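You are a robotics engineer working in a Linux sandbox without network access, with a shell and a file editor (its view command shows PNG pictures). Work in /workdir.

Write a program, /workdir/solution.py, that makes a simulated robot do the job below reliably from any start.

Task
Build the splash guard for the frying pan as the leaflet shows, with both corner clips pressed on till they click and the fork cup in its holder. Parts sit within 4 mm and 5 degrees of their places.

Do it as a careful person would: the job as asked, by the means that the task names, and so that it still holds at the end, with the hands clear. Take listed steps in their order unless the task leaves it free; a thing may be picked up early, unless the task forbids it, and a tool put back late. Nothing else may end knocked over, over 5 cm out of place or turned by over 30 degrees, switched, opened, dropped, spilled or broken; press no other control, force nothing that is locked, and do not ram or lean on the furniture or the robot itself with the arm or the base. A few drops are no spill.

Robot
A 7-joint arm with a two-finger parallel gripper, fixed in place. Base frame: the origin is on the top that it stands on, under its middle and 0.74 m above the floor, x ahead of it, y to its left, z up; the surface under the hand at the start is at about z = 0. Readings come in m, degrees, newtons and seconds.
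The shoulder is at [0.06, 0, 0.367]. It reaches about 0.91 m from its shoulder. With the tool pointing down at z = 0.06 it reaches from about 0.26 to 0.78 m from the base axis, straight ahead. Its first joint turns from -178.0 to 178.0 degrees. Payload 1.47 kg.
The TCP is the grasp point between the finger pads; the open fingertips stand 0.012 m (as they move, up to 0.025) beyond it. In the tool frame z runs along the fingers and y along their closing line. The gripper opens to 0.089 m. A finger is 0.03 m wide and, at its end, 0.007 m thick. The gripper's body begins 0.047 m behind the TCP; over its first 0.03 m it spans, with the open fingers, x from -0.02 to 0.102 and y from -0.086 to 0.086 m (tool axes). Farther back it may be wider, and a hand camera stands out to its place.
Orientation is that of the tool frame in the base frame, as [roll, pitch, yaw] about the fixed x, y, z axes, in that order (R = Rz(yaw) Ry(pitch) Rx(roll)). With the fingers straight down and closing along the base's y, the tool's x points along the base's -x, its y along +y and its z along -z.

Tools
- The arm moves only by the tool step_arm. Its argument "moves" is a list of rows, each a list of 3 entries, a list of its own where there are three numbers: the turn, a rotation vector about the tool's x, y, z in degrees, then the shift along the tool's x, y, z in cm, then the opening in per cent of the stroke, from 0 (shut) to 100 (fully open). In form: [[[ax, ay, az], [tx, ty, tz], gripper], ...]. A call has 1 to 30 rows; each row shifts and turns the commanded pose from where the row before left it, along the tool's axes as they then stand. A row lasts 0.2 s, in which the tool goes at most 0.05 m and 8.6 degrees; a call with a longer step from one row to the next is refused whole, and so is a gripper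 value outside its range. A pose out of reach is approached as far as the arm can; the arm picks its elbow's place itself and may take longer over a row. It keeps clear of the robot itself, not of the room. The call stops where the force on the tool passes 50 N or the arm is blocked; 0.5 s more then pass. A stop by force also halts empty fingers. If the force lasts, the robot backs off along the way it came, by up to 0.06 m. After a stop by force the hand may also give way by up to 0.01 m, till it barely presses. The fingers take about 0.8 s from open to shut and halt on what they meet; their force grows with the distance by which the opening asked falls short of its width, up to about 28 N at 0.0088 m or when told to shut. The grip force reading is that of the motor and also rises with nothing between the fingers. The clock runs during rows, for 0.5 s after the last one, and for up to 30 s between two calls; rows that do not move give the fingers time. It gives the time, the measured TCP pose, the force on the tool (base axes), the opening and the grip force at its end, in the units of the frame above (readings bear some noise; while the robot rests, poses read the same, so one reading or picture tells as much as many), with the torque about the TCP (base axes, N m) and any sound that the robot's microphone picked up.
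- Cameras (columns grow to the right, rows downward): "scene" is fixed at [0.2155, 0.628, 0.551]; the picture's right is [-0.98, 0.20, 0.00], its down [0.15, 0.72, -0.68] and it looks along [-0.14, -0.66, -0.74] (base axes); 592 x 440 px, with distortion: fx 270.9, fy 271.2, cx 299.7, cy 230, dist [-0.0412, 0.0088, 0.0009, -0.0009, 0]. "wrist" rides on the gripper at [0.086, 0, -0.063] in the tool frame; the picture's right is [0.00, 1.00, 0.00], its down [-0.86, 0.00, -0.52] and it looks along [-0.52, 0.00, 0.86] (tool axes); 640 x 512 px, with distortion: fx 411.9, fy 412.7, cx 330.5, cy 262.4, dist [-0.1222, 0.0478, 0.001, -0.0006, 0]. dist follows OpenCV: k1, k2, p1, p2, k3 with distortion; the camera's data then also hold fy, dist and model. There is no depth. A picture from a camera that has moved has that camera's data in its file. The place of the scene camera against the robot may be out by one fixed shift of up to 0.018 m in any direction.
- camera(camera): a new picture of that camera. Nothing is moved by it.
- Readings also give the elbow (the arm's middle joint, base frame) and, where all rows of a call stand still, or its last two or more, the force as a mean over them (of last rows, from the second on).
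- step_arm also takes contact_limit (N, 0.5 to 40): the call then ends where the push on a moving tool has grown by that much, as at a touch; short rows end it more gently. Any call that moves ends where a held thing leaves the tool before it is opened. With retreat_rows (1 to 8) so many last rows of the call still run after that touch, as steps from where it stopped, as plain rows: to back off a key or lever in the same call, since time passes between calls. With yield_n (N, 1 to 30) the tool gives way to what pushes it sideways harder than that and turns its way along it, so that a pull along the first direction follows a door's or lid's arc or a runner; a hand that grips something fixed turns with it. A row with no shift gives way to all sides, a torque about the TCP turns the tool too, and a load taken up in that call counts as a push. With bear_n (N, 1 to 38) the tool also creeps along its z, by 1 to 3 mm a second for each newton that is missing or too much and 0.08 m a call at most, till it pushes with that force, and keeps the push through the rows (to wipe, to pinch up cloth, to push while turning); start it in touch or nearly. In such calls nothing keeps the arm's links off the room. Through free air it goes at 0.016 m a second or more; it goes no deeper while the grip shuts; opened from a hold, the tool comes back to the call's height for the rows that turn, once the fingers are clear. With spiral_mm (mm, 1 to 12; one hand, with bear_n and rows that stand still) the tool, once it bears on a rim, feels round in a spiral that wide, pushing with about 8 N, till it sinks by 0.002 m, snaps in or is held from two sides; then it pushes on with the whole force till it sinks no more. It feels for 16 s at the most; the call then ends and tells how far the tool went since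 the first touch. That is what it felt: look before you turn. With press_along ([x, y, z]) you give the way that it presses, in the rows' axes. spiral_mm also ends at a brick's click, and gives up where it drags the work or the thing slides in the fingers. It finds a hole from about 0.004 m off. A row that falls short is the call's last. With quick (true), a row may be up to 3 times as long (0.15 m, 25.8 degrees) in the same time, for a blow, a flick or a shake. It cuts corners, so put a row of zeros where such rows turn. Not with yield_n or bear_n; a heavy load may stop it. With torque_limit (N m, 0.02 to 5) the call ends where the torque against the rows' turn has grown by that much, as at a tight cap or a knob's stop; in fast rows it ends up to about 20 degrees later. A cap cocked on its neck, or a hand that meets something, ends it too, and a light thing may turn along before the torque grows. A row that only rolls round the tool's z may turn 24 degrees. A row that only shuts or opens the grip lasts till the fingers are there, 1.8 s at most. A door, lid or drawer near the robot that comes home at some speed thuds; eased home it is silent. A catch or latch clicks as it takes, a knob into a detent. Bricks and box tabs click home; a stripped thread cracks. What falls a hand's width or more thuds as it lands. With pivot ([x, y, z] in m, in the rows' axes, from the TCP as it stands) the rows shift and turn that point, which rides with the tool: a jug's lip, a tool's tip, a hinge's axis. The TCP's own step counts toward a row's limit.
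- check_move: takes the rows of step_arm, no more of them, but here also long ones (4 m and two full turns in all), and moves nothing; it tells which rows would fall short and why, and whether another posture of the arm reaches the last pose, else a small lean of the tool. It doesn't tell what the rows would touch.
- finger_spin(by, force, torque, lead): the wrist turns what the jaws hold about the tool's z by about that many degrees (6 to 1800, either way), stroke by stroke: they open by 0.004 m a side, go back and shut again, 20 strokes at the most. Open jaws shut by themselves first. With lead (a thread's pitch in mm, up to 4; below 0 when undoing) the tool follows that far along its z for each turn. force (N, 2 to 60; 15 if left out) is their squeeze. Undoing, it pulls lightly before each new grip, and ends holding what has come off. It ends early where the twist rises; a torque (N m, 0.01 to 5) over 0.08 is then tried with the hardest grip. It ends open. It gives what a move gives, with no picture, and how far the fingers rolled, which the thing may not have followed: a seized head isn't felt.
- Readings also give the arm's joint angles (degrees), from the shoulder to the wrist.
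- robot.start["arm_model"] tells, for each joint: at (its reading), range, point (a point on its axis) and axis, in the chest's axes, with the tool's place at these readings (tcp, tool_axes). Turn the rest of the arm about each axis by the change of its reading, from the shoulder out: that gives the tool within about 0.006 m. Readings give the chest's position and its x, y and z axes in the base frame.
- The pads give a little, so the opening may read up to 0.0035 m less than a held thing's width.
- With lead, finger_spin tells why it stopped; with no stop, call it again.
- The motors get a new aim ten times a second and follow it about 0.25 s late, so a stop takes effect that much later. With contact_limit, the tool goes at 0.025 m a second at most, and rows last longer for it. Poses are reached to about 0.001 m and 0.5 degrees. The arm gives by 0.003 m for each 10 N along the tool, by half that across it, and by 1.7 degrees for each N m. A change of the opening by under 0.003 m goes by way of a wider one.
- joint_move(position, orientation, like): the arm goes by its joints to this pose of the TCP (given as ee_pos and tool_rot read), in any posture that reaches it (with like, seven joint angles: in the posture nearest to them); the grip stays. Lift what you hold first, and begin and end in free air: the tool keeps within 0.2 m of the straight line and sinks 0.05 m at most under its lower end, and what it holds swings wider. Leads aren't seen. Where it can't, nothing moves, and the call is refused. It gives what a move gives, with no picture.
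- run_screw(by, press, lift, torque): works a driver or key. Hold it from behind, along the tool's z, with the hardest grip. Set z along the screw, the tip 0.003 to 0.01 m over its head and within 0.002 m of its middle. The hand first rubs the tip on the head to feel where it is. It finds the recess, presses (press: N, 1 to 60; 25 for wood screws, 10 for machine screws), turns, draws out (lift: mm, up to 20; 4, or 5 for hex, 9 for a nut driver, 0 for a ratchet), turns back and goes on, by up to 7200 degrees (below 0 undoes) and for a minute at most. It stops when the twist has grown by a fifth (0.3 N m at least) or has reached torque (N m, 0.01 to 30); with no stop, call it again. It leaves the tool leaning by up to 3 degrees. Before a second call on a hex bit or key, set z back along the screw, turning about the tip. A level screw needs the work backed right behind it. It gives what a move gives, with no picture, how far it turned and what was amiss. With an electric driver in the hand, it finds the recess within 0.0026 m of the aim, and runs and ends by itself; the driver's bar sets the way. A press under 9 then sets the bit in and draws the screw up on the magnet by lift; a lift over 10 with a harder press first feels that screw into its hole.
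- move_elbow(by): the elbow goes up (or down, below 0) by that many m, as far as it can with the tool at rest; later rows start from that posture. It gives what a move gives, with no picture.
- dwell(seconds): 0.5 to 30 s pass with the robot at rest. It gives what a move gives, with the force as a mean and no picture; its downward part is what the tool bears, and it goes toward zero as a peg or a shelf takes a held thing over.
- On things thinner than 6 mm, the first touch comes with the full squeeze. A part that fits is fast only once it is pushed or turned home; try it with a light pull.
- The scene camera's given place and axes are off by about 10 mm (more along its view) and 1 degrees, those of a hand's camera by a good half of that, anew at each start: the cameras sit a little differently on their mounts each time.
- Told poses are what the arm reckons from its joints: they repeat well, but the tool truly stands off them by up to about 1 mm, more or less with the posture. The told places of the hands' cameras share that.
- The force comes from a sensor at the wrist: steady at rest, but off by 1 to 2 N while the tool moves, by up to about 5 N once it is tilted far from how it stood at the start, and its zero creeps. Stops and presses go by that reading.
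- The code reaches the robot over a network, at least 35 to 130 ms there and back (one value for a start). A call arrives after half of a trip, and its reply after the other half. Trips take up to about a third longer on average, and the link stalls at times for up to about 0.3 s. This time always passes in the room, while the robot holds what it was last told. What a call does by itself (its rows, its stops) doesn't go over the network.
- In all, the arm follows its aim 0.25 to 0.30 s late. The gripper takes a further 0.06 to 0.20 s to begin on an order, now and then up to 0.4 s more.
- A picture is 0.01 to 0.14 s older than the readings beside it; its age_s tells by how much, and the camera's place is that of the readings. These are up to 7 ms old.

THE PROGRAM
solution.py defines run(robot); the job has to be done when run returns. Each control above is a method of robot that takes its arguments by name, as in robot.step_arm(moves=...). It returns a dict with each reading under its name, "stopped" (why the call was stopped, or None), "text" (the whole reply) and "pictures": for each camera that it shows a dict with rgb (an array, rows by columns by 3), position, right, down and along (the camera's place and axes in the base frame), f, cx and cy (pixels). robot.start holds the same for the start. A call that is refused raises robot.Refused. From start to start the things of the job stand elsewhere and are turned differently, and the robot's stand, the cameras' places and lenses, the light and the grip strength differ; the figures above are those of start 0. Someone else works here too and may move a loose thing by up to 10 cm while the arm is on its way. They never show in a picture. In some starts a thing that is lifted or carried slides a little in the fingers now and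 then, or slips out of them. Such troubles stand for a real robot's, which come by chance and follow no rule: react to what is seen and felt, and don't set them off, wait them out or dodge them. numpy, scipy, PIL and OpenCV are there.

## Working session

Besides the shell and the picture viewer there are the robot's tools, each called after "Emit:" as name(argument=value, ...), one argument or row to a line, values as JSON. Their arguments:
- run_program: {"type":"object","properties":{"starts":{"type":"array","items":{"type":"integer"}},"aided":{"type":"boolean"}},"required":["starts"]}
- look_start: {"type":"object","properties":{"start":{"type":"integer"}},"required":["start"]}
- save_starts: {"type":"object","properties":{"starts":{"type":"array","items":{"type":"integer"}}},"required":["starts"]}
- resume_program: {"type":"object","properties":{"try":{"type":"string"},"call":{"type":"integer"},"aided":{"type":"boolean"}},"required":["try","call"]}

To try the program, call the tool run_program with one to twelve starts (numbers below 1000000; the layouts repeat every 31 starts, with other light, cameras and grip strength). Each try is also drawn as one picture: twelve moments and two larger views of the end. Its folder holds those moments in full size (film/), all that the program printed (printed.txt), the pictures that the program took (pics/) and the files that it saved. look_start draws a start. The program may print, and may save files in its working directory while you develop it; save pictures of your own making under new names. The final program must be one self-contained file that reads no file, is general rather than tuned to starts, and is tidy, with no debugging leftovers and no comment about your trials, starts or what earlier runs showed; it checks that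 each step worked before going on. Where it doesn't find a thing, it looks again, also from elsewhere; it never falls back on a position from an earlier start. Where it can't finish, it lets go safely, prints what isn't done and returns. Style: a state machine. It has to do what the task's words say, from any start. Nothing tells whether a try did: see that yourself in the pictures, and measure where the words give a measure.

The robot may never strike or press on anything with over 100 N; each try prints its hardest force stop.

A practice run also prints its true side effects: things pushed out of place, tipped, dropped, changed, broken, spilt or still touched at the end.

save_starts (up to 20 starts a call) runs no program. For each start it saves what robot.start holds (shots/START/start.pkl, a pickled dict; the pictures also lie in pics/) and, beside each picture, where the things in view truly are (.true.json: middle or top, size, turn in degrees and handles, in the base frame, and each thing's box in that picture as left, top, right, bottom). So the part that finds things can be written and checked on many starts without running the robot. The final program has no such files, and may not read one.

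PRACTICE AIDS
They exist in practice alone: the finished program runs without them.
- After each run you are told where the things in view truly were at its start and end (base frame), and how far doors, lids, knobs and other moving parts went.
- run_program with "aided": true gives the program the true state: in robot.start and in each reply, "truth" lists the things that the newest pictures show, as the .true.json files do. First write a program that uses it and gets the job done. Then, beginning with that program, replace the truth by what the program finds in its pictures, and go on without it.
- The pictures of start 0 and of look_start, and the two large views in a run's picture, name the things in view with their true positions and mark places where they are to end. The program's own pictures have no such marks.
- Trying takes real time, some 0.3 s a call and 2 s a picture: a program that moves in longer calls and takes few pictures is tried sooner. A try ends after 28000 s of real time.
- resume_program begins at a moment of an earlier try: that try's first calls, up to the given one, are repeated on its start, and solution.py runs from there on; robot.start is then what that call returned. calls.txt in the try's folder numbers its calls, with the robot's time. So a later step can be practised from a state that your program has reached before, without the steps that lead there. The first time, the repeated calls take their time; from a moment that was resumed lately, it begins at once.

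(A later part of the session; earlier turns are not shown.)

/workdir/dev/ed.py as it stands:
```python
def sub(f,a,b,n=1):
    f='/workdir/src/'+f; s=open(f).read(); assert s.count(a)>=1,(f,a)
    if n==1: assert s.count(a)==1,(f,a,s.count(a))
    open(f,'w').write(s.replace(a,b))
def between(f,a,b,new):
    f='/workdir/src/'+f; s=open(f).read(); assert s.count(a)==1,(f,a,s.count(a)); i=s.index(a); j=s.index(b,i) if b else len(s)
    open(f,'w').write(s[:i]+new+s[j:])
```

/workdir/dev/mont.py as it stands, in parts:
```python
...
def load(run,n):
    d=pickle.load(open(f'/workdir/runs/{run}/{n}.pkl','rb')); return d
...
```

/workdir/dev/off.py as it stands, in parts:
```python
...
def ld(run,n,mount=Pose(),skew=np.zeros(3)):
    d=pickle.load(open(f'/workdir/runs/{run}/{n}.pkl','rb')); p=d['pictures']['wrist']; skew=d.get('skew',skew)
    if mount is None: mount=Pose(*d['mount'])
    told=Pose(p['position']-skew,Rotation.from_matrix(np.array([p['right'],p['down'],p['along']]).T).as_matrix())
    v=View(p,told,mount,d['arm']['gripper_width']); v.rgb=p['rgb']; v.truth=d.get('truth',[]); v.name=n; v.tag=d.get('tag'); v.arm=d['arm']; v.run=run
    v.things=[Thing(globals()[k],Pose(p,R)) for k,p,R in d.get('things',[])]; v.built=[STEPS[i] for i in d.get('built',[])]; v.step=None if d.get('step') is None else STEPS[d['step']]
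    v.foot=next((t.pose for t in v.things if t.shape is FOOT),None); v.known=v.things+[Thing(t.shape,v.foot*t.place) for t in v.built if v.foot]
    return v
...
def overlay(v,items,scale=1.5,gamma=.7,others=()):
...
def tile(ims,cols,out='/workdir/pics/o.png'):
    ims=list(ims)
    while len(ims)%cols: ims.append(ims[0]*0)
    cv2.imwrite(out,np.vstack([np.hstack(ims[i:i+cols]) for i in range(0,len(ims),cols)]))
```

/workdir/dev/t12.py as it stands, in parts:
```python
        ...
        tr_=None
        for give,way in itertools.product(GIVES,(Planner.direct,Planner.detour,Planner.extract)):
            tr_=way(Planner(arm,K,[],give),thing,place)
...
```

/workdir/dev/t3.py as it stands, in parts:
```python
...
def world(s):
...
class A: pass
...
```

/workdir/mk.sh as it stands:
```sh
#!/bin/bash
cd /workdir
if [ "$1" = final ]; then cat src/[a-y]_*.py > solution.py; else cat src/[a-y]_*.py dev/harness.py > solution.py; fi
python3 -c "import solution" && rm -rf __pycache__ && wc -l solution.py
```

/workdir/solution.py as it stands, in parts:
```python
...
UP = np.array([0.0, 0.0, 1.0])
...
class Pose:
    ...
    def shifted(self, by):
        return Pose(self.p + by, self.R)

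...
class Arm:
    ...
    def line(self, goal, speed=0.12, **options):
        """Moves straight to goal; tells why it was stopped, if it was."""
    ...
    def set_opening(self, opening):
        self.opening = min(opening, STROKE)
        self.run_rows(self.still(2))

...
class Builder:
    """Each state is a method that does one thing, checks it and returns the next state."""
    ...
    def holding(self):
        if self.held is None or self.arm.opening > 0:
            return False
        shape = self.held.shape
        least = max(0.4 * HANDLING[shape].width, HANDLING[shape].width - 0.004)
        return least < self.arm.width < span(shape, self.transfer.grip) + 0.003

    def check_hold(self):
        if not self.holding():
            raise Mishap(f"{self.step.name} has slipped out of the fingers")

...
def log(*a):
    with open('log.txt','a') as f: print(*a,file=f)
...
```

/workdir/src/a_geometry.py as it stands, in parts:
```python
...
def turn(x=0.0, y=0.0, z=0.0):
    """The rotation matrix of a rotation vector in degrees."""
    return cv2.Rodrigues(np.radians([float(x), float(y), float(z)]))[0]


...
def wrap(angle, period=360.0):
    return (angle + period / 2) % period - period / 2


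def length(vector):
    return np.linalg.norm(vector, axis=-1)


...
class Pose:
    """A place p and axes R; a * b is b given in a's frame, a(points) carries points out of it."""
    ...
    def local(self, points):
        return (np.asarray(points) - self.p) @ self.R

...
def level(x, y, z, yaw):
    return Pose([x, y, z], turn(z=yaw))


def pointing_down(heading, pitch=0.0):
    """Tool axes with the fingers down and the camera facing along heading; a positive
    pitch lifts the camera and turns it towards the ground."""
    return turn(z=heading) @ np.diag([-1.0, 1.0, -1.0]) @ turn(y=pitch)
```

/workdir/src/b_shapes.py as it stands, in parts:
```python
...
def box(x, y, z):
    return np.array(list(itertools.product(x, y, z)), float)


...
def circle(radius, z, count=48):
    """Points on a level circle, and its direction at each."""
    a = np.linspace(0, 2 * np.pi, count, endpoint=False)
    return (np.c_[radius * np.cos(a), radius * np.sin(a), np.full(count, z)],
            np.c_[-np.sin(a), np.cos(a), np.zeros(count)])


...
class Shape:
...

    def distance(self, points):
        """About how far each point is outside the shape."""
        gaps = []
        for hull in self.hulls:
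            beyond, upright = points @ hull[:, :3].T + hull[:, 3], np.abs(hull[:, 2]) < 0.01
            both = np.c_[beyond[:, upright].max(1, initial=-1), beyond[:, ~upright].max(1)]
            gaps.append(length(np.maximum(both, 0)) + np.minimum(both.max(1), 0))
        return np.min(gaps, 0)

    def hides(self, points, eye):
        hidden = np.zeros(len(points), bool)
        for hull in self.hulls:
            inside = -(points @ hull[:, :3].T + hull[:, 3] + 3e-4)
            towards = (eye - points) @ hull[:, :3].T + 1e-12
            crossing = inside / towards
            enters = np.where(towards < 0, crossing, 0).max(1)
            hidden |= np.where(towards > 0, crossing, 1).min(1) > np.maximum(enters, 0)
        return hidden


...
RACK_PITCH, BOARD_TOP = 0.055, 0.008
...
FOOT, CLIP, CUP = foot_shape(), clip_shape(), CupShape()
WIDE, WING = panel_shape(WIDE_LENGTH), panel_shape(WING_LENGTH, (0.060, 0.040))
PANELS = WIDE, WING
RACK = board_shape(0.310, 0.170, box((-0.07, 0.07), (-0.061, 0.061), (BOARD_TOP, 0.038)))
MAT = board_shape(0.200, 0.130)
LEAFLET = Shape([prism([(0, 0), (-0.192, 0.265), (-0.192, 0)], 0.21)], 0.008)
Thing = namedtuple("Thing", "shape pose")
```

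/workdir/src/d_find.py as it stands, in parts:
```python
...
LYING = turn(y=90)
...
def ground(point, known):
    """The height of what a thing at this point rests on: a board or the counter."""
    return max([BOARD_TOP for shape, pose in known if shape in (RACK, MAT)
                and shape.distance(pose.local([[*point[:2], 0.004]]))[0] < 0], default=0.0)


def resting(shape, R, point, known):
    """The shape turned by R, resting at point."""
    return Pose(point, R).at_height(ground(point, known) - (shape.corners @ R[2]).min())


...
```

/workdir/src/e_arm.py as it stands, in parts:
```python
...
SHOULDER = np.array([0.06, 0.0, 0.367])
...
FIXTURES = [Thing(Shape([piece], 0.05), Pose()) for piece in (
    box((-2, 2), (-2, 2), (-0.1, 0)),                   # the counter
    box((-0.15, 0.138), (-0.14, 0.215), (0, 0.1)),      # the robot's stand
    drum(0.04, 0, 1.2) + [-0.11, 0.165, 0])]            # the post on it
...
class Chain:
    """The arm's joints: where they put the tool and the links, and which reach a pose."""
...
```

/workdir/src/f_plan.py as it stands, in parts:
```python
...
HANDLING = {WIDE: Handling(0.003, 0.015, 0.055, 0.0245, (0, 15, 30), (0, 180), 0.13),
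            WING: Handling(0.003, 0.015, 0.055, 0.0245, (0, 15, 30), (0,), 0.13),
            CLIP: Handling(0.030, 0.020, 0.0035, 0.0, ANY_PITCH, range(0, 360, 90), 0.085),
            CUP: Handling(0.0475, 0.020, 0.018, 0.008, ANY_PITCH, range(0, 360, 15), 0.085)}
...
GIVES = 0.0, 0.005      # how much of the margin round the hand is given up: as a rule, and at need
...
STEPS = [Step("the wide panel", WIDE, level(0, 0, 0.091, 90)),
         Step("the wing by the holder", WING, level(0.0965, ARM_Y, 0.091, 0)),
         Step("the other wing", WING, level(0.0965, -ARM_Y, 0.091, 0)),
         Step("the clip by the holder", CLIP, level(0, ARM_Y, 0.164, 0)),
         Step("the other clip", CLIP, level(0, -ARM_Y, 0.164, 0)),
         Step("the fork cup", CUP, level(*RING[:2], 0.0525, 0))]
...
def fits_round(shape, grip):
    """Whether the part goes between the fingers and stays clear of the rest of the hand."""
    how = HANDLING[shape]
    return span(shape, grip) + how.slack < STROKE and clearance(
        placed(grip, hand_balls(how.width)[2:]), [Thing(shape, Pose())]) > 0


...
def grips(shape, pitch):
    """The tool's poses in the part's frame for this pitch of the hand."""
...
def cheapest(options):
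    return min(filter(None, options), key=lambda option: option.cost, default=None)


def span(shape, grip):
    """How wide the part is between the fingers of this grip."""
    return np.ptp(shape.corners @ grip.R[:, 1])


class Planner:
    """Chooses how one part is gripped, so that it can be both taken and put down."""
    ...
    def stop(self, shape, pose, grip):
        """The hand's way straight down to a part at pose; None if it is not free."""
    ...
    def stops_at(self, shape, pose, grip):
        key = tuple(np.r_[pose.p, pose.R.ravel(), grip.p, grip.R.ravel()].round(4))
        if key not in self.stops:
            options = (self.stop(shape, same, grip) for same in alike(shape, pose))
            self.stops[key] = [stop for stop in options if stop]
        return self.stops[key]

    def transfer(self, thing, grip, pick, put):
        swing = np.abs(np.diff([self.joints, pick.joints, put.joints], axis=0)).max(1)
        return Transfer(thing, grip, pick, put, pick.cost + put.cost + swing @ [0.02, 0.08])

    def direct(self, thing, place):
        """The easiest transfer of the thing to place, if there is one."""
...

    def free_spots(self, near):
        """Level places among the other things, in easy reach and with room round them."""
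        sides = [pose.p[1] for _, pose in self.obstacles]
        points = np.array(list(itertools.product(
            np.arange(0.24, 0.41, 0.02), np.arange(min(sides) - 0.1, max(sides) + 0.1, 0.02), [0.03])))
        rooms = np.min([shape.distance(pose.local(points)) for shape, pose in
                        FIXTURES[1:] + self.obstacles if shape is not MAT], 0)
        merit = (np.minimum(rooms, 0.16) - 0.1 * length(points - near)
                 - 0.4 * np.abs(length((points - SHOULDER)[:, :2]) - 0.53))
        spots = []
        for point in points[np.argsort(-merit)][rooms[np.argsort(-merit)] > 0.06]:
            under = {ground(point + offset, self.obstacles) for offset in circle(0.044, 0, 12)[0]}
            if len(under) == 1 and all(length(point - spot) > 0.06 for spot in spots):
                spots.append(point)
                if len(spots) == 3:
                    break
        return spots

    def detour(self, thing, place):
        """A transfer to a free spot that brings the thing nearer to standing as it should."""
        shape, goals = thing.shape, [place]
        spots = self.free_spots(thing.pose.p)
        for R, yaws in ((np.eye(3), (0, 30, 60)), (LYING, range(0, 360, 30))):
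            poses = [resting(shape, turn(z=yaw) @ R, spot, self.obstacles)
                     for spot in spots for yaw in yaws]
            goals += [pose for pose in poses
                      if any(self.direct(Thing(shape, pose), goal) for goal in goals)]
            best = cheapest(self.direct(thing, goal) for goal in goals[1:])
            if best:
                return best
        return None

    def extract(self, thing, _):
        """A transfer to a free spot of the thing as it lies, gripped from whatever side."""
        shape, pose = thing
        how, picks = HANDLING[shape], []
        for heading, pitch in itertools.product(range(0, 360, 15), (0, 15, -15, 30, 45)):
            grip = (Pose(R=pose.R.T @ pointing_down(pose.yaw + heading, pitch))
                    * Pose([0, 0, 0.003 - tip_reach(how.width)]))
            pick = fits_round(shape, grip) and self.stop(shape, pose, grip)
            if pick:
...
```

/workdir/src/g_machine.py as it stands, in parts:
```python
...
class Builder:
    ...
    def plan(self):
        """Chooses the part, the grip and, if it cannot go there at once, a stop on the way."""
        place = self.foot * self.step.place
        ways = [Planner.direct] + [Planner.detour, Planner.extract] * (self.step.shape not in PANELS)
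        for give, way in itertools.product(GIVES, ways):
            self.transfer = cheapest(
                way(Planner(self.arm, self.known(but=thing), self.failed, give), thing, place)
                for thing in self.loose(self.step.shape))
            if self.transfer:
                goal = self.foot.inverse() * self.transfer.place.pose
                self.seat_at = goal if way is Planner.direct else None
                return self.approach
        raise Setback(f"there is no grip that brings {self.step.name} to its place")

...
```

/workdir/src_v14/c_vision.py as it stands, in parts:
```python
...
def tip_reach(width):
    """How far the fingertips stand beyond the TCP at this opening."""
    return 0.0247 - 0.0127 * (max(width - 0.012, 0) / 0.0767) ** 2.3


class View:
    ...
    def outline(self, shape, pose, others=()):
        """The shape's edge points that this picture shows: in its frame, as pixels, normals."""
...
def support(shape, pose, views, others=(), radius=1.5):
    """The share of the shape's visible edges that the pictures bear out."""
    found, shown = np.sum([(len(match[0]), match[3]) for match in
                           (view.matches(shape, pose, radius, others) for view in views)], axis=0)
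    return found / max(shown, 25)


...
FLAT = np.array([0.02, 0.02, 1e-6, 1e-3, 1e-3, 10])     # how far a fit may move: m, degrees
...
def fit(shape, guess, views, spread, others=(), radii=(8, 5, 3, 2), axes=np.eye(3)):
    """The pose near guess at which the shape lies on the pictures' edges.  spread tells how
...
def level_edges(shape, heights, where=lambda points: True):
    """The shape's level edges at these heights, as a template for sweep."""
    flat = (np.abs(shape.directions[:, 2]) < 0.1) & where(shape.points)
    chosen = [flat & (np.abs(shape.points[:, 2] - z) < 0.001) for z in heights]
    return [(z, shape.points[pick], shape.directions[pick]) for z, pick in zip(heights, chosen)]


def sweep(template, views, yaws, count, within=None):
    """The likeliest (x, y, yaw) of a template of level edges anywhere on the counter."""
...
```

```bash
cd /workdir && cat > /tmp/q.py <<'EOF'
exec(open('/workdir/dev/t3.py').read().split("if __name__")[0])
s=14; st=pickle.load(open(f'/workdir/shots/{s}/start.pkl','rb')); arm=A(); arm.chain=Chain(st); arm.joints=np.array([40,-10,0,120,0,60,40.])
foot,K=world(s); built=[Thing(t.shape,foot*t.place) for t in STEPS[:4]]
K=[t for t in K if t.shape not in PANELS and t.shape is not CLIP]+built
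nm={FOOT:'FOOT',RACK:'RACK',LEAFLET:'LEAFLET',WIDE:'WIDE',WING:'WING',CLIP:'CLIP',CUP:'CUP',MAT:'MAT'}
print([(nm[a],b.p[:2]) for a,b in K])
P=Planner(arm,K,[]); print(P.free_spots(np.array([.4,.6,0])))
import cProfile,pstats
pr=cProfile.Profile(); pr.enable()
for y in np.arange(-.3,.8,.1):
    row=[]
    for x in (.2,.28,.36,.44):
        out=''
        for R,pitches in ((np.eye(3),(60,)),(LYING,(-30,)),(LYING,(150,)),(turn(y=180),(-120,))):
            n=0
            for yaw in range(0,360 if R is LYING else 90,30):
                pose=resting(CLIP,turn(z=yaw)@R,np.array([x,y,0]),K)
                n+=sum(len(P.stops_at(CLIP,pose,g)) for p in pitches for g in grips(CLIP,wrap(p)))
            out+='%2d '%n
        row.append(out)
    print('%.1f'%y,' | '.join(row))
pr.disable(); pstats.Stats(pr).sort_stats('cumtime').print_stats(12)
EOF
python3 /tmp/q.py 2>&1 | cut -c1-170
```

```text
[('FOOT', array([0.41, 0.23])), ('CUP', array([0.16, 0.55])), ('LEAFLET', array([0.05, 0.44])), ('MAT', array([0.32, 0.51])), ('RACK', array([ 0.33, -0.09])), ('WIDE', ar
[array([0.36, 0.63, 0.03]), array([0.34, 0.51, 0.03]), array([0.28, 0.49, 0.03])]
-0.3  9  9  9  0  | 10  9 10  0  | 11 10 11  0  |  9  9  9  0 
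-0.2  5  5  5  0  |  5  5  5  0  |  5  5  5  0  |  8  7  8  0 
-0.1  1  1  1  0  |  0  0  0  0  |  0  0  0  0  |  5  5  5  0 
0.0  0  0  0  0  |  0  0  0  0  |  0  0  0  0  |  5  5  5  0 
0.1  0  0  0  0  |  0  0  0  0  |  0  0  0  0  |  6  6  6  0 
0.2  1  1  1  0  |  1  1  1  0  |  1  1  1  0  |  4  4  4  0 
0.3  1  1  2  0  |  1  1  1  0  |  1  1  1  0  |  0  1  0  0 
0.4  2  2  1  0  |  0  0  0  0  |  0  0  0  0  |  1  1  1  0 
0.5  0  1  0  0  |  1  1  1  0  |  3  3  3  0  |  1  1  1  0 
0.6  0  0  0  0  |  0  0  0  0  |  0  0  0  0  |  2  2  2  0 
0.7  2  2  2  0  |  3  3  3  0  |  4  4  4  0  |  2  2  3  0 
         15736072 function calls (15733952 primitive calls) in 16.022 seconds

   Ordered by: cumulative time
   List reduced from 142 to 12 due to restriction <12>

   ncalls  tottime  percall  cumtime  percall filename:lineno(function)
3432/1320    0.002    0.000   15.840    0.012 {built-in method builtins.sum}
     2640    0.004    0.000   15.838    0.006 /tmp/q.py:18(<genexpr>)
     1320    0.010    0.000   15.833    0.012 /workdir/src/f_plan.py:99(stops_at)
     6600    0.009    0.000   15.739    0.002 /workdir/src/f_plan.py:102(<genexpr>)
     5280    0.071    0.000   15.729    0.003 /workdir/src/f_plan.py:73(stop)
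     7266    0.006    0.000    9.568    0.001 /workdir/src/e_arm.py:57(clearance)
    14528    0.017    0.000    9.564    0.001 {built-in method builtins.min}
    66089    0.142    0.000    9.547    0.000 /workdir/src/e_arm.py:59(<genexpr>)
    61463    2.745    0.000    9.146    0.000 /workdir/src/b_shapes.py:54(distance)
     3481    0.511    0.000    4.452    0.001 /workdir/src/e_arm.py:87(solve)
     2575    0.041    0.000    4.254    0.002 /workdir/src/e_arm.py:114(room)
   887929    3.399    0.000    3.399    0.000 {method 'reduce' of 'numpy.ufunc' objects}
```

```bash
cd /workdir && python3 - <<'EOF'
exec(open('/workdir/dev/ed.py').read())
between('b_shapes.py','    def distance(self, points):','    def hides(','''    def distance(self, points):
        """About how far each point is outside the shape; if far, outside the box round it."""
        low, high = self.corners.min(0), self.corners.max(0)
        rough = length(points - np.clip(points, low, high))
        near, gaps = rough < 0.08, []
        for hull in self.hulls if near.any() else ():
            beyond, upright = hull[:, :3] @ points[near].T + hull[:, 3:], np.abs(hull[:, 2]) < 0.01
            aside, over = beyond[upright].max(0, initial=-1), beyond[~upright].max(0)
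            gaps.append(np.hypot(np.maximum(aside, 0), np.maximum(over, 0))
                        + np.minimum(np.maximum(aside, over), 0))
        rough[near] = np.min(gaps, 0, initial=1.0)
        return rough

''')
sub('f_plan.py','''    how = HANDLING[shape]
    options = (Pose([0, 0, how.hold], pointing_down(heading, pitch))
''','''    how = HANDLING[shape]
    options = (Pose([0, 0, how.hold if abs(pitch) <= 90 else -how.hold], pointing_down(heading, pitch))
''')
between('f_plan.py','    def free_spots(self',None,'''    def free_spots(self, near):
        """Level places among the other things, in easy reach and with room round them."""
        sides = [pose.p[1] for shape, pose in self.obstacles if shape in (FOOT, RACK, MAT)]
        points = box(np.arange(0.22, 0.45, 0.02), np.arange(min(sides), max(sides) + 0.2, 0.02),
                     [0.03])
        rooms = np.min([shape.distance(pose.local(points)) for shape, pose in
                        FIXTURES[1:] + self.obstacles if shape is not MAT], 0)
        merit = (np.minimum(rooms, 0.2) - 0.1 * length(points - near)
                 - 0.3 * np.abs(length((points - SHOULDER)[:, :2]) - 0.55))
        spots = []
        for point in points[np.argsort(-merit)][rooms[np.argsort(-merit)] > 0.06]:
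            if len(spots) < 8 and all(length(point - spot) > 0.07 for spot in spots):
                if len({ground(point + edge, self.obstacles) for edge in circle(0.044, 0, 12)[0]}) < 2:
                    spots.append(point)
        return spots

    def aslant(self, thing):
        """The easiest grip and stop for the thing as it lies, from whatever side."""
        shape, pose = thing
        options = []
        for heading, pitch in itertools.product(range(0, 360, 15), (0, 15, -15, 30, 45)):
            grip = (Pose(R=pose.R.T @ pointing_down(pose.yaw + heading, pitch))
                    * Pose([0, 0, 0.003 - tip_reach(HANDLING[shape].width)]))
            pick = fits_round(shape, grip) and self.stop(shape, pose, grip)
            if pick:
                options.append((pick.cost + 2000 * span(shape, grip), grip, pick))
        return min(options, key=lambda option: option[0], default=(None,) * 3)[1:]

    def detour(self, thing, place):
        """A transfer to a free spot from which the thing can go on to place: stood up if it
        can be, else laid down, else just taken out as it lies."""
        shape, goals = thing.shape, [place]
        grip, pick = self.aslant(thing)
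        spots = self.free_spots(thing.pose.p) if pick else []
        for R, yaws in ((np.eye(3), (0, 30, 60)), (LYING, range(0, 360, 30)),
                        (thing.pose.R, range(0, 360, 30))):
            onward = list(goals)
            for spot in spots:
                poses = [resting(shape, turn(z=yaw) @ R, spot, self.obstacles) for yaw in yaws]
                poses = [pose for pose in poses
                         if any(self.direct(Thing(shape, pose), goal) for goal in onward)]
                best = cheapest(self.direct(thing, pose) for pose in poses)
                if not best and R is thing.pose.R:
                    puts = filter(None, (self.stop(shape, pose, grip) for pose in poses))
                    best = cheapest(self.transfer(thing, grip, pick, put) for put in puts)
                if best:
                    return best
                goals += poses
        return None
''')
between('g_machine.py','        ways = [Planner.direct]','            self.transfer = cheapest(','''        ways = [Planner.direct] + [Planner.detour] * (self.step.shape not in PANELS)
        for give, way in itertools.product(GIVES, ways):
''')
EOF
./mk.sh; sed -i 's/(Planner.direct,Planner.detour,Planner.extract)/(Planner.direct,Planner.detour)/' dev/t12.py
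(OMP_NUM_THREADS=1 timeout 570 python3 dev/t12.py clip 1 100 > /tmp/a.txt 2>&1 & OMP_NUM_THREADS=1 timeout 570 python3 dev/t12.py cup 1 60 > /tmp/b.txt 2>&1; wait); cat /tmp/a.txt /tmp/b.txt;  time python3 dev/t3.py 21
```

```text
1599 solution.py
17 [0.45 0.45 0.01] tilt 180 axis 108 r 0.60 FOOT 0.024 foot [-0.04 -0.14] ['NONE'] 0s
29 [0.45 0.81 0.01] tilt 180 axis -168 r 0.90 CUP 0.337 foot [0.24 0.6 ] ['NONE'] 1s
23 [0.45 0.67 0.01] tilt 0 axis -59 r 0.78 CUP 0.028 foot [0.24 0.42] ['NONE'] 0s
10 [0.29 0.12 0.01] tilt 180 axis 97 r 0.26 RACK 0.025 foot [ 0.08 -0.18] ['detour', 'detour', 'direct'] 20s
clip none 3 of 100
25 [0.25 0.38 0.02] tilt 90 axis 9 r 0.43 FOOT 0.009 foot [ 0.09 -0.12] ['NONE'] 0s
12 [0.2  0.78 0.02] tilt 90 axis -92 r 0.79 LEAFLET 0.177 foot [-0.02  0.54] ['NONE'] 1s
17 [0.47 0.39 0.02] tilt 90 axis 54 r 0.56 FOOT 0.037 foot [-0.05 -0.07] ['NONE'] 0s
cup none 3 of 60
21 c13(0,0)r11 0s | c17(0,0)r11 0s | c35(0,0)r11 0s | c21(0,0)r11 0s | PARK[0.26 0.72] c100(30,30)r11 12s | c60(15,15)r11 0s | c53(15,15)r11 2s
real	0m14.677s
user	0m14.823s
sys	0m0.048s
```

```bash
cd /workdir && cat > dev/drops.py <<'EOF'

_carry=Builder.carry; DROPPED=set(); RNG=None
def carry(self):
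    global RNG
    if RNG is None: RNG=np.random.default_rng(int(abs(self.arm.mount.p[0])*1e7))
    if self.step.shape in DROP and self.step not in DROPPED:
        DROPPED.add(self.step); h=RNG.uniform(.06,.19); log('   DROP test at',round(h,2))
        goal=self.arm.aim.shifted(h*UP); self.arm.line(goal,.1)
        if self.holding():
            self.arm.set_opening(self.arm.width+.006); self.arm.set_opening(0)
        self.check_hold()
    return _carry(self)
carry.__name__='carry'; Builder.carry=carry
EOF
./mk.sh && (echo "DROP=(CLIP,CUP)"; cat dev/drops.py) >> solution.py && python3 -c "import solution"; rm -rf __pycache__
```

```text
1599 solution.py
```

Emit:
run_program(
  starts=[57,32,34,36,38,40,42,44],
  aided=true,
)

```text
start 57: the program ran to its end; ended at 920 s after 467 calls; force stops 0; side effects: none; picture: runs/016_start57/film.png
truly, at the start (base frame, m): splash guard foot middle [0.386, 0.216, 0.033], turned 3.0 degrees; wide guard panel middle [0.378, -0.085, 0.083], turned -9.0 degrees; guard wing middle [0.386, -0.03, 0.083], turned 171.0 degrees; guard wing middle [0.395, 0.024, 0.083], turned 171.0 degrees; fork cup middle [0.516, 0.427, 0.043], turned 169.0 degrees; corner clip middle [0.362, 0.392, 0.012], turned 156.0 degrees; corner clip middle [0.385, 0.674, 0.012], turned 171.0 degrees; splash guard leaflet middle [0.022, 0.5, 0.133], turned 105.0 degrees
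truly, at the end (base frame, m): splash guard foot middle [0.386, 0.214, 0.033], turned 3.0 degrees; wide guard panel middle [0.353, 0.304, 0.091], turned 3.0 degrees; guard wing middle [0.224, 0.201, 0.091], turned 93.0 degrees; guard wing middle [0.494, 0.214, 0.091], turned 93.0 degrees; fork cup middle [0.54, 0.179, 0.053], turned 25.0 degrees; corner clip middle [0.488, 0.311, 0.165], turned 93.0 degrees; corner clip middle [0.218, 0.298, 0.164], turned -177.0 degrees; slotted panel board middle [0.386, -0.033, 0.019], turned 81.0 degrees
carry: the clip by the holder has slipped out of the fingers
carry: the other clip has slipped out of the fingers
carry: the fork cup has slipped out of the fingers
carry: it found no way there; nothing moved
seat: the fork cup does not go into its place
grip: the fork cup is not where it was
grip: the hand met something on its way down
grip: the fork cup is not where it was
The splash guard is built.

start 32: the program ran to its end; ended at 1141 s after 684 calls; force stops 0; side effects: sg clip on the floor; picture: runs/016_start32/film.png
truly, at the start (base frame, m): splash guard foot middle [0.357, 0.285, 0.033], turned 84.0 degrees; wide guard panel middle [0.367, -0.083, 0.083], turned 0.0 degrees; guard wing middle [0.367, -0.028, 0.083], turned 180.0 degrees; guard wing middle [0.367, 0.027, 0.083], turned 180.0 degrees; fork cup middle [0.293, 0.537, 0.051], turned -56.0 degrees; corner clip middle [0.521, 0.616, 0.012], turned 144.0 degrees; corner clip middle [0.415, 0.597, 0.02], turned 97.0 degrees; slotted panel board middle [0.367, -0.03, 0.019], turned 90.0 degrees
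truly, at the end (base frame, m): splash guard foot middle [0.357, 0.285, 0.033], turned 84.0 degrees; wide guard panel middle [0.263, 0.268, 0.091], turned 84.0 degrees; guard wing middle [0.344, 0.122, 0.091], turned 174.0 degrees; guard wing middle [0.373, 0.391, 0.091], turned 174.0 degrees; fork cup middle [0.293, 0.537, 0.051], turned -56.0 degrees; corner clip middle [0.278, 0.403, 0.164], turned 83.0 degrees; slotted panel board middle [0.367, -0.029, 0.019], turned 90.0 degrees
carry: the clip by the holder has slipped out of the fingers
carry: the other clip has slipped out of the fingers
search: the other clip is nowhere to be seen
search: the other clip is nowhere to be seen
search: the other clip is nowhere to be seen
search: the other clip is nowhere to be seen
search: the other clip is nowhere to be seen
search: the other clip is nowhere to be seen
search: the other clip is nowhere to be seen
Not done: the other clip, the fork cup

start 34: the program ran to its end; ended at 506 s after 326 calls; force stops 0; side effects: none; picture: runs/016_start34/film.png
truly, at the start (base frame, m): splash guard foot middle [0.264, 0.189, 0.033], turned 92.0 degrees; wide guard panel middle [0.274, -0.183, 0.083], turned 3.0 degrees; guard wing middle [0.271, -0.128, 0.083], turned -177.0 degrees; guard wing middle [0.269, -0.073, 0.083], turned -177.0 degrees; fork cup middle [0.427, 0.48, 0.043], turned 38.0 degrees; corner clip middle [0.105, 0.367, 0.012], turned -148.0 degrees; corner clip middle [0.412, 0.373, 0.012], turned 107.0 degrees; slotted panel board middle [0.271, -0.131, 0.019], turned 93.0 degrees; teal clip board middle [0.27, 0.458, 0.004], turned 90.0 degrees
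truly, at the end (base frame, m): splash guard foot middle [0.264, 0.189, 0.033], turned 92.0 degrees; wide guard panel middle [0.274, -0.183, 0.083], turned 3.0 degrees; guard wing middle [0.271, -0.128, 0.083], turned -177.0 degrees; guard wing middle [0.269, -0.073, 0.083], turned -177.0 degrees; fork cup middle [0.427, 0.48, 0.043], turned 38.0 degrees; corner clip middle [0.105, 0.367, 0.012], turned -148.0 degrees; corner clip middle [0.412, 0.373, 0.012], turned 107.0 degrees; checked tea towel middle [0.255, 1.038, 0.002], its own corners [[0.122, 0.879, 0.001], [0.414, 0.878, 0.001], [0.335, 0.953, 0.002], [0.071, 1.063, 0.001]], 65% lying open
examine: the wide panel is not where it was
examine: the wide panel is not where it was
search: the wide panel is nowhere to be seen
examine: the wide panel is not where it was
search: the wide panel is nowhere to be seen
examine: the wide panel is not where it was
search: the wide panel is nowhere to be seen
examine: the wide panel is not where it was
Not done: the wide panel, the wing by the holder, the other wing, the clip by the holder, the other clip, the fork cup

start 36: the program ran to its end; ended at 555 s after 277 calls; force stops 0; side effects: none; picture: runs/016_start36/film.png
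truly, at the start (base frame, m): splash guard foot middle [0.296, 0.322, 0.033], turned 91.0 degrees; wide guard panel middle [0.323, -0.032, 0.083], turned 3.0 degrees; guard wing middle [0.32, 0.023, 0.083], turned -177.0 degrees; guard wing middle [0.316, 0.078, 0.083], turned -177.0 degrees; fork cup middle [0.385, 0.608, 0.051], turned -130.0 degrees; corner clip middle [0.163, 0.638, 0.012], turned 111.0 degrees; corner clip middle [0.471, 0.462, 0.012], turned -121.0 degrees; slotted panel board middle [0.32, 0.02, 0.019], turned 93.0 degrees
truly, at the end (base frame, m): splash guard foot middle [0.296, 0.322, 0.033], turned 91.0 degrees; wide guard panel middle [0.204, 0.293, 0.091], turned 91.0 degrees; guard wing middle [0.303, 0.159, 0.091], turned -179.0 degrees; guard wing middle [0.3, 0.429, 0.091], turned -179.0 degrees; fork cup middle [0.338, 0.473, 0.053], turned 168.0 degrees; corner clip middle [0.203, 0.428, 0.164], turned 91.0 degrees; corner clip middle [0.206, 0.158, 0.164], turned -89.0 degrees
carry: the clip by the holder has slipped out of the fingers
carry: the other clip has slipped out of the fingers
carry: the fork cup has slipped out of the fingers
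The splash guard is built.

start 38: the program ran to its end; ended at 590 s after 359 calls; force stops 0; side effects: none; picture: runs/016_start38/film.png
truly, at the start (base frame, m): splash guard foot middle [0.296, 0.332, 0.033], turned 89.0 degrees; wide guard panel middle [0.345, -0.045, 0.083], turned 8.0 degrees; guard wing middle [0.337, 0.009, 0.083], turned -172.0 degrees; guard wing middle [0.33, 0.064, 0.083], turned -172.0 degrees; fork cup middle [0.347, 0.734, 0.043], turned -38.0 degrees; corner clip middle [0.455, 0.352, 0.012], turned -86.0 degrees; corner clip middle [0.446, 0.548, 0.012], turned 139.0 degrees; slotted panel board middle [0.338, 0.007, 0.019], turned 98.0 degrees
truly, at the end (base frame, m): splash guard foot middle [0.296, 0.332, 0.033], turned 89.0 degrees; wide guard panel middle [0.204, 0.307, 0.091], turned 89.0 degrees; guard wing middle [0.298, 0.17, 0.091], turned 179.0 degrees; guard wing middle [0.304, 0.439, 0.091], turned 179.0 degrees; fork cup middle [0.359, 0.834, 0.024], turned -8.0 degrees; corner clip middle [0.206, 0.441, 0.164], turned -92.0 degrees; corner clip middle [0.202, 0.172, 0.164], turned 179.0 degrees; teal clip board middle [0.294, 0.604, 0.004], turned 88.0 degrees
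carry: the clip by the holder has slipped out of the fingers
carry: the other clip has slipped out of the fingers
grip: the other clip is not where it was
carry: the fork cup has slipped out of the fingers
plan: there is no grip that brings the fork cup to its place
plan: there is no grip that brings the fork cup to its place
plan: there is no grip that brings the fork cup to its place
plan: there is no grip that brings the fork cup to its place
plan: there is no grip that brings the fork cup to its place
plan: there is no grip that brings the fork cup to its place
plan: there is no grip that brings the fork cup to its place
Not done: the fork cup

start 40: the program ran to its end; ended at 562 s after 290 calls; force stops 0; side effects: none; picture: runs/016_start40/film.png
truly, at the start (base frame, m): splash guard foot middle [0.338, 0.283, 0.033], turned 88.0 degrees; wide guard panel middle [0.32, -0.076, 0.083], turned 6.0 degrees; guard wing middle [0.314, -0.021, 0.083], turned -174.0 degrees; guard wing middle [0.309, 0.034, 0.083], turned -174.0 degrees; fork cup middle [0.334, 0.535, 0.051], turned 10.0 degrees; corner clip middle [0.48, 0.505, 0.012], turned -34.0 degrees; corner clip middle [0.169, 0.497, 0.012], turned 36.0 degrees; slotted panel board middle [0.315, -0.023, 0.019], turned 96.0 degrees; teal clip board middle [0.32, 0.558, 0.004], turned 90.0 degrees
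truly, at the end (base frame, m): splash guard foot middle [0.338, 0.283, 0.033], turned 88.0 degrees; wide guard panel middle [0.245, 0.259, 0.091], turned 88.0 degrees; guard wing middle [0.336, 0.12, 0.091], turned 178.0 degrees; guard wing middle [0.347, 0.39, 0.091], turned 178.0 degrees; fork cup middle [0.387, 0.432, 0.053], turned -141.0 degrees; corner clip middle [0.251, 0.394, 0.164], turned -2.0 degrees; corner clip middle [0.24, 0.124, 0.164], turned -2.0 degrees
carry: the clip by the holder has slipped out of the fingers
approach: the other clip is not where it was
carry: the other clip has slipped out of the fingers
carry: the fork cup has slipped out of the fingers
The splash guard is built.

start 42: the program ran to its end; ended at 691 s after 410 calls; force stops 0; side effects: none; picture: runs/016_start42/film.png
truly, at the start (base frame, m): splash guard foot middle [0.355, 0.229, 0.033], turned -1.0 degrees; wide guard panel middle [0.355, -0.105, 0.083], turned -12.0 degrees; guard wing middle [0.366, -0.051, 0.083], turned 168.0 degrees; guard wing middle [0.377, 0.003, 0.083], turned 168.0 degrees; fork cup middle [0.436, 0.628, 0.043], turned 127.0 degrees; corner clip middle [0.394, 0.451, 0.02], turned 73.0 degrees; corner clip middle [0.518, 0.44, 0.012], turned -104.0 degrees; splash guard leaflet middle [0.017, 0.484, 0.133], turned 89.0 degrees; teal clip board middle [0.345, 0.492, 0.004], turned 80.0 degrees
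truly, at the end (base frame, m): splash guard foot middle [0.355, 0.229, 0.033], turned -1.0 degrees; wide guard panel middle [0.331, 0.322, 0.091], turned -1.0 degrees; guard wing middle [0.193, 0.228, 0.091], turned 89.0 degrees; guard wing middle [0.463, 0.222, 0.091], turned 89.0 degrees; fork cup middle [0.506, 0.184, 0.053], turned 72.0 degrees; corner clip middle [0.196, 0.324, 0.164], turned -1.0 degrees; corner clip middle [0.466, 0.319, 0.164], turned -91.0 degrees
carry: the clip by the holder has slipped out of the fingers
carry: the other clip has slipped out of the fingers
carry: the fork cup has slipped out of the fingers
grip: the fork cup is not where it was
inspect: the fork cup is not in its place
inspect: the fork cup is not in its place
inspect: the fork cup is not in its place
inspect: the fork cup is not in its place
inspect: the fork cup is not in its place
inspect: the fork cup is not in its place
inspect: the fork cup is not in its place
inspect: the fork cup is not in its place
The splash guard is built.

start 44: the program ran to its end; ended at 1030 s after 604 calls; force stops 0; side effects: none; picture: runs/016_start44/film.png
truly, at the start (base frame, m): splash guard foot middle [0.325, 0.233, 0.033], turned -99.0 degrees; wide guard panel middle [0.351, -0.133, 0.083], turned -6.0 degrees; guard wing middle [0.357, -0.079, 0.083], turned 174.0 degrees; guard wing middle [0.362, -0.024, 0.083], turned 174.0 degrees; fork cup middle [0.235, 0.691, 0.043], turned -40.0 degrees; corner clip middle [0.492, 0.368, 0.012], turned 164.0 degrees; corner clip middle [0.515, 0.259, 0.012], turned -160.0 degrees; splash guard leaflet middle [-0.028, 0.458, 0.133], turned 73.0 degrees; teal clip board middle [0.37, 0.508, 0.004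], turned 90.0 degrees
truly, at the end (base frame, m): splash guard foot middle [0.325, 0.233, 0.033], turned -99.0 degrees; wide guard panel middle [0.42, 0.247, 0.091], turned 81.0 degrees; guard wing middle [0.346, 0.395, 0.091], turned -9.0 degrees; guard wing middle [0.305, 0.128, 0.091], turned -9.0 degrees; fork cup middle [0.141, 0.96, 0.024], turned -86.0 degrees; corner clip middle [0.44, 0.38, 0.164], turned 171.0 degrees; corner clip middle [0.399, 0.113, 0.164], turned 171.0 degrees; checked tea towel middle [0.355, 1.088, 0.002], its own corners [[0.222, 0.929, 0.001], [0.514, 0.928, 0.001], [0.435, 1.003, 0.002], [0.171, 1.113, 0.001]], 65% lying open
carry: the other wing has slipped out of the fingers
carry: the clip by the holder has slipped out of the fingers
carry: the other clip has slipped out of the fingers
carry: the other clip has slipped out of the fingers
carry: the fork cup has slipped out of the fingers
carry: the fork cup has slipped out of the fingers
examine: there is no free way for the arm
examine: the fork cup is not where it was
search: the fork cup is nowhere to be seen
examine: there is no free way for the arm
search: the fork cup is nowhere to be seen
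examine: the fork cup is not where it was
Not done: the fork cup
```

```bash
cd /workdir && ls runs | tail -8 && head -30 runs/016_start34/log.txt | cut -c1-200; sed -n '/examine.*fork cup/,$p' runs/016_start57/log.txt | cut -c1-190 | grep -v "^ *[0-9.]* \(examine\|recover\)" | head -100
```

```text
016_start32
016_start34
016_start36
016_start38
016_start40
016_start42
016_start44
016_start57
   0.0 survey   v00 
   mount [-2.786 -0.162  3.056] [-0.369 -0.028 -0.928] skew [1.  0.7 0. ] ['foot', 'leaflet', 'panel', 'clip', 'panel', 'cup', 'clip', 'clip']
  35.9 examine  v08 the wide panel
   GONE v08 wide guard panel [0.272 0.931 0.083] true-est[2.1 -1114.0 0.1] tilt 6/2
   !! Mishap the wide panel is not where it was [0.2721, 0.8232, 0.347] 0.0888
  49.8 recover  v09 the wide panel
  49.8 search   v09 the wide panel
   at_place the wide panel none
   find wide guard panel None
   find guard wing None
   find wide guard panel ('wide guard panel', array([0.273, 0.873, 0.083]), 2, 0.55, 'true-est[0.7 -1056.3 0.1] tilt 2/2')
   find guard wing None
  79.2 examine  v15 the wide panel
   GONE v15 wide guard panel [0.273 0.873 0.083] true-est[0.7 -1056.3 0.1] tilt 2/2
   !! Mishap the wide panel is not where it was [0.2736, 0.7665, 0.3459] 0.0888
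  82.8 recover  v16 the wide panel
  82.8 search   v16 the wide panel
   at_place the wide panel none
   find wide guard panel None
   find guard wing None
   find wide guard panel None
   find guard wing None
   find wide guard panel None
   find guard wing None
   find wide guard panel None
   find guard wing None
   find wide guard panel None
   find guard wing None
   find wide guard panel None
   find guard wing None
 418.2 plan     v47 the fork cup
   from [0.517 0.428 0.042] tilt 0 to [0.541 0.183 0.052] lean 0 0 cost 29 
 418.2 approach v47 the fork cup
   over v47 [ 0.5 -0.6  0.4] 0.95 true-est[-1.8 -0.9 0.7] tilt 0/0
 428.7 grip     v48 the fork cup
   width 0.0481 held [0.037 0.    0.284]
   DROP test at 0.11
 444.3 search   v49 the fork cup
   at_place the fork cup none
   find fork cup ('fork cup', array([0.53 , 0.488, 0.024]), 90, 0.83, 'true-est[-1.2 -1.3 -0.0] tilt 90/90')
 477.8 plan     v55 the fork cup
   from [0.53  0.488 0.024] tilt 90 to [0.541 0.183 0.052] lean 30 60 cost 145 
 477.8 approach v55 the fork cup
   over v55 [ 1.3 -0.   1.1] 0.84 true-est[-2.6 -1.2 -1.1] tilt 90/90
 489.1 grip     v56 the fork cup
   width 0.0476 held [-0.097 -0.     0.174]
 496.0 carry    v57 the fork cup
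   !! Refused it found no way there; nothing moved [0.5268, 0.4643, 0.2563] 0.0476
   lower gap -0.1 xy [1.064 0.88 ] F [-0.5, -0.6, 0.1]  stopped in row 11: the force on the tool chan
 516.0 search   v57 the fork cup
   at_place the fork cup none
   find fork cup ('fork cup', array([0.533, 0.489, 0.024]), 90, 0.77, 'true-est[-0.9 -1.2 -0.0] tilt 90/90')
 547.4 plan     v63 the fork cup
   from [0.533 0.489 0.024] tilt 90 to [0.541 0.183 0.052] lean 33 60 cost 144 
 547.4 approach v63 the fork cup
   over v63 [1.2 0.2 1. ] 0.82 true-est[-2.1 -1.4 -1.0] tilt 90/90
 558.5 grip     v64 the fork cup
   width 0.0471 held [0.405 0.    0.478]
 565.6 carry    v65 the fork cup
 571.6 seat     v65 the fork cup
   foot [ 1.076 -0.971] -0.22 true-est[-1.8 -1.7 0.0] tilt 0/0 | held [ 0.2  1.  -0.2] [-0.  0.  0.] true-est[-0.8 0.7 0.3] tilt 0/180
   lower gap 21.9 xy [ 0.477 -0.244] F [-0.5, -0.5, 0.0]  stopped in row 9: the force on the tool chang
   foot [ 0.51  -0.116] -0.19 true-est[-2.0 -1.5 0.0] tilt 0/0 | held [ 0.2  1.  -0.2] [ 0.   0.1 -0. ] true-est[-0.6 0.8 -0.3] tilt 0/180
   lower gap 21.8 xy [ 0.86 -0.32] F [-0.7, -0.3, -0.2]  stopped in row 9: the force on the tool chang
   foot [ 0.262 -0.67 ] -0.21 true-est[-1.9 -0.7 0.0] tilt 0/0 | held [ 0.2  1.  -0.2] [ 0.   0.1 -0. ] true-est[-0.8 0.7 0.1] tilt 0/180
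   lower gap 22.0 xy [0.31 0.28] F [-0.9, -0.7, 0.5]  stopped in row 9: the force on the tool chang
   foot [0. 0.] 0.0 true-est[-1.9 -0.7 0.0] tilt 0/0 | held [ 0.2  1.1 -0.2] [ 0.   0.2 -0.1] true-est[-0.7 0.4 -0.1] tilt 0/180
   lower gap 21.7 xy [ 0.641 -0.734] F [-1.0, -0.3, 0.0]  stopped in row 9: the force on the tool chang
   foot [ 0.399 -0.303] -0.07 true-est[-2.2 -0.3 0.0] tilt 0/0 | held [ 0.2  1.1 -0.3] [ 0.   0.2 -0.1] true-est[-0.2 1.2 0.1] tilt 0/180
   lower gap 21.7 xy [ 0.638 -1.208] F [-1.2, -0.6, 0.2]  stopped in row 9: the force on the tool chang
   foot [-0.136 -0.033] 0.05 true-est[-2.2 -0.3 0.0] tilt 0/0 | held [ 0.1  1.1 -0.2] [ 0.   0.3 -0.1] true-est[-0.3 0.9 -0.2] tilt 0/180
   lower gap 21.8 xy [ 0.644 -0.51 ] F [-0.8, -0.5, 0.6]  stopped in row 9: the force on the tool chang
   !! Setback the fork cup does not go into its place [0.5535, 0.1728, 0.2875] 0.0471
   lower gap 0.2 xy [ 0.429 -0.305] F [-0.5, -0.5, 0.3]  stopped in row 11: the force on the tool chan
 669.6 search   v71 the fork cup
   at_place the fork cup none
   find fork cup ('fork cup', array([0.534, 0.49 , 0.024]), 90, 0.79, 'true-est[-1.2 -1.5 -0.0] tilt 90/90')
 701.4 plan     v77 the fork cup
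   from [0.534 0.49  0.024] tilt 90 to [0.541 0.179 0.052] lean 30 60 cost 145 
 701.4 approach v77 the fork cup
   over v77 [-0.1  0.5  1.2] 0.63 true-est[-1.1 -2.0 -1.2] tilt 90/90
 714.8 grip     v78 the fork cup
   GONE v78 fork cup [0.534 0.49  0.025] true-est[-1.1 -2.0 -1.2] tilt 90/90
   !! Setback the fork cup is not where it was [0.5288, 0.4655, 0.038] 0.0676
 723.1 search   v79 the fork cup
   at_place the fork cup none
   find fork cup ('fork cup', array([0.534, 0.489, 0.024]), 90, 0.81, 'true-est[-1.4 -1.3 -0.0] tilt 90/90')
 755.1 plan     v85 the fork cup
   from [0.534 0.489 0.024] tilt 90 to [0.541 0.179 0.052] lean 33 60 cost 147 
 755.1 approach v85 the fork cup
   over v85 [-0.7  0.5  1.1] 0.65 true-est[-0.7 -1.8 -1.1] tilt 90/90
 768.5 grip     v86 the fork cup
   !! Setback the hand met something on its way down [0.5278, 0.4692, 0.045] 0.0676
 775.6 search   v86 the fork cup
   at_place the fork cup none
   find fork cup ('fork cup', array([0.534, 0.489, 0.024]), 90, 0.81, 'true-est[-1.2 -1.2 -0.0] tilt 90/90')
 805.9 plan     v92 the fork cup
   from [0.534 0.489 0.024] tilt 90 to [0.541 0.179 0.052] lean 33 60 cost 149 
 805.9 approach v92 the fork cup
   over v92 [ 1.2 -0.2 -0.8] 0.57 true-est[-2.4 -1.0 0.8] tilt 90/90
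 819.2 grip     v93 the fork cup
   GONE v93 fork cup [0.535 0.489 0.023] true-est[-2.4 -1.0 0.8] tilt 90/90
   !! Setback the fork cup is not where it was [0.5326, 0.4631, 0.0353] 0.0676
 827.6 search   v94 the fork cup
   at_place the fork cup none
   find fork cup ('fork cup', array([0.534, 0.489, 0.024]), 90, 0.81, 'true-est[-1.2 -1.3 -0.0] tilt 90/90')
 858.2 plan     v100 the fork cup
   from [0.534 0.489 0.024] tilt 90 to [0.541 0.179 0.052] lean 30 60 cost 154 
 858.2 approach v100 the fork cup
   over v100 [1.  0.1 1.1] 0.85 true-est[-2.2 -1.4 -1.1] tilt 90/90
 869.6 grip     v101 the fork cup
   width 0.0476 held [0.157 0.    0.469]
 876.8 carry    v102 the fork cup
 883.5 seat     v102 the fork cup
   foot [0. 0.] 0.0 true-est[-2.2 -0.3 0.0] tilt 0/0 | held [-0.2  1.  -0.1] [-0.  0.  0.] true-est[-0.9 0.9 -0.2] tilt 0/180
   lower gap -0.0 xy [-0.361 -0.309] F [-1.3, -1.0, 0.1]  stopped in row 10: the force on the tool chan
 899.2 check    v103 the fork cup
   at_place the fork cup none
   at_place the fork cup True [-1.374  0.644 -0.678] [-0. -0. -0.] 0.66 true-est[-2.0 -1.0 1.2] tilt 0/180
 907.7 inspect  v106 
   foot [-0.783  1.183] 0.16 true-est[-1.6 -1.6 0.0] tilt 0/0
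   at_place the wide panel True [-0.462 -0.773  0.387] [ 0.3 -0.1  0. ] 0.97 true-est[-1.9 -1.8 -0.4] tilt 0/0
   at_place the wing by the holder True [0.59  0.128 0.753] [0.2 0.  0.2] 0.94 true-est[-1.1 -2.3 -0.8] tilt 0/0
   at_place the other wing True [ 1.651 -0.508  0.227] [ 0.1  0.1 -0. ] 0.90 true-est[-0.9 -0.9 -0.2] tilt 0/0
   at_place the clip by the holder True [ 0.74  -0.458  1.591] [ 0.  -0.   0.1] 0.82 true-est[-1.8 -1.5 -0.6] tilt 0/0
   at_place the other clip True [ 1.328 -1.54  -0.026] [-0.   0.  -0.1] 0.73 true-est[-1.1 -0.5 0.0] tilt 0/0
   at_place the fork cup True [-0.84   0.582  0.025] [ 0. -0. -0.] 0.58 true-est[-1.5 -2.1 0.5] tilt 0/180
```

```bash
cd /workdir && cat dev/t9.py; cat > /tmp/q.py <<'EOF'
exec(open('/workdir/dev/off.py').read())
run='016_start34'; m=Pose(*pickle.load(open(f'/workdir/runs/{run}/v08.pkl','rb'))['mount'])
V=[ld(run,'v%02d'%i,m) for i in range(8)]; K=ld(run,'v08',None).things
rack=[t for t in K if t.shape is RACK][0]; print(rack.pose.p,rack.pose.yaw,support(*rack,V))
true=level(.271,-.131,0,3); f=fit(RACK,true,V,FLAT); print(f.p,f.yaw,support(RACK,f,V),[(round(support(RACK,f,[v]),2),len(v.outline(RACK,f)[0])) for v in V])
for g in sweep(level_edges(RACK,(BOARD_TOP,)),V,range(0,180,3),12): p=fit(RACK,g,V,FLAT,K[:2]); print(g.p,g.yaw,'%.2f'%support(RACK,p,V,K[:2]))
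tile([overlay(v,[rack,(RACK,f)],.6) for v in V],4)
EOF
python3 /tmp/q.py
```

```text
exec(open('/workdir/dev/off.py').read())
NAME={FOOT:'splash guard foot',RACK:'slotted panel board',MAT:'teal clip board',LEAFLET:'splash guard leaflet',WIDE:'wide guard panel',WING:'guard wing',CLIP:'corner clip',CUP:'fork cup'}
for run in sys.argv[1:]:
    run=run.rstrip('/').split('/')[-1]; t0=time.time()
    n=0
    while pickle.load(open(f'/workdir/runs/{run}/v%02d.pkl'%n,'rb'))['tag']=='survey': n+=1
    V=[ld(run,'v%02d'%i) for i in range(n)]
    foot=next(filter(None,(find_foot([v],[]) for v in V)))
    pose,mount=calibrate(level(*foot.pose.p[:2],0,foot.pose.yaw),V)
    b=Builder.__new__(Builder); b.things=[Thing(FOOT,pose)]; b.built=[]; b.find_missing(V); out=[]
    for t in b.things:
        c=t.pose({FOOT:[.0925,.0277,.033],RACK:[0,0,.019],MAT:[0,0,.004],LEAFLET:[-.096,0,.133]}.get(t.shape,[0,0,0]))
        T=min(tr(V,NAME[t.shape]),key=lambda u:length(u['centre']-c)); e=length(T['centre']-c)*1000
        sp=support(*t,V,b.known(but=t))
        out.append('%s %.0f/%.2f%s%s'%(NAME[t.shape].split()[-2 if t.shape in(RACK,MAT) else -1],e,sp,'' if t.shape not in(CLIP,CUP) or t.pose.tilt+T['tilt']<1 else ' t%.0f:%d'%(t.pose.tilt,T['tilt']),' BAD' if e>(12 if t.shape is LEAFLET else 5) else ''))
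    print(run,len(b.things),' '.join(out),'%.0fs'%(time.time()-t0),flush=True)
[ 0.26  0.93 -0.  ] 0.03443775926557466 0.8503937007874016
[ 0.27 -0.13 -0.  ] 2.5640425843341332 0.7465034965034965 [(np.float64(0.84), 122), (np.float64(0.99), 133), (np.float64(0.0), 0), (np.float64(0.16), 13), (np.float64(0.51), 182), (np.float64(0.71), 224), (np.float64(0.68), 244), (np.float64(0.88), 226)]
[ 0.27 -0.13  0.  ] 3.0000000000000004 0.75
[ 0.27 -0.15  0.  ] 3.0000000000000004 0.54
[0.31 0.76 0.  ] 0.0 0.25
[ 0.28 -0.24  0.  ] 3.0000000000000004 0.46
[0.27 0.11 0.  ] 90.0 0.28
[0.24 0.11 0.  ] 90.0 0.41
[0.26 0.93 0.  ] 0.0 0.85
[ 0.27 -0.07  0.  ] 0.0 0.42
[0.33 0.76 0.  ] 0.0 0.25
[0.31 0.04 0.  ] 3.0000000000000004 0.40
[0.31 0.93 0.  ] 0.0 0.82
[ 0.31 -0.13  0.  ] 3.0000000000000004 0.55
```

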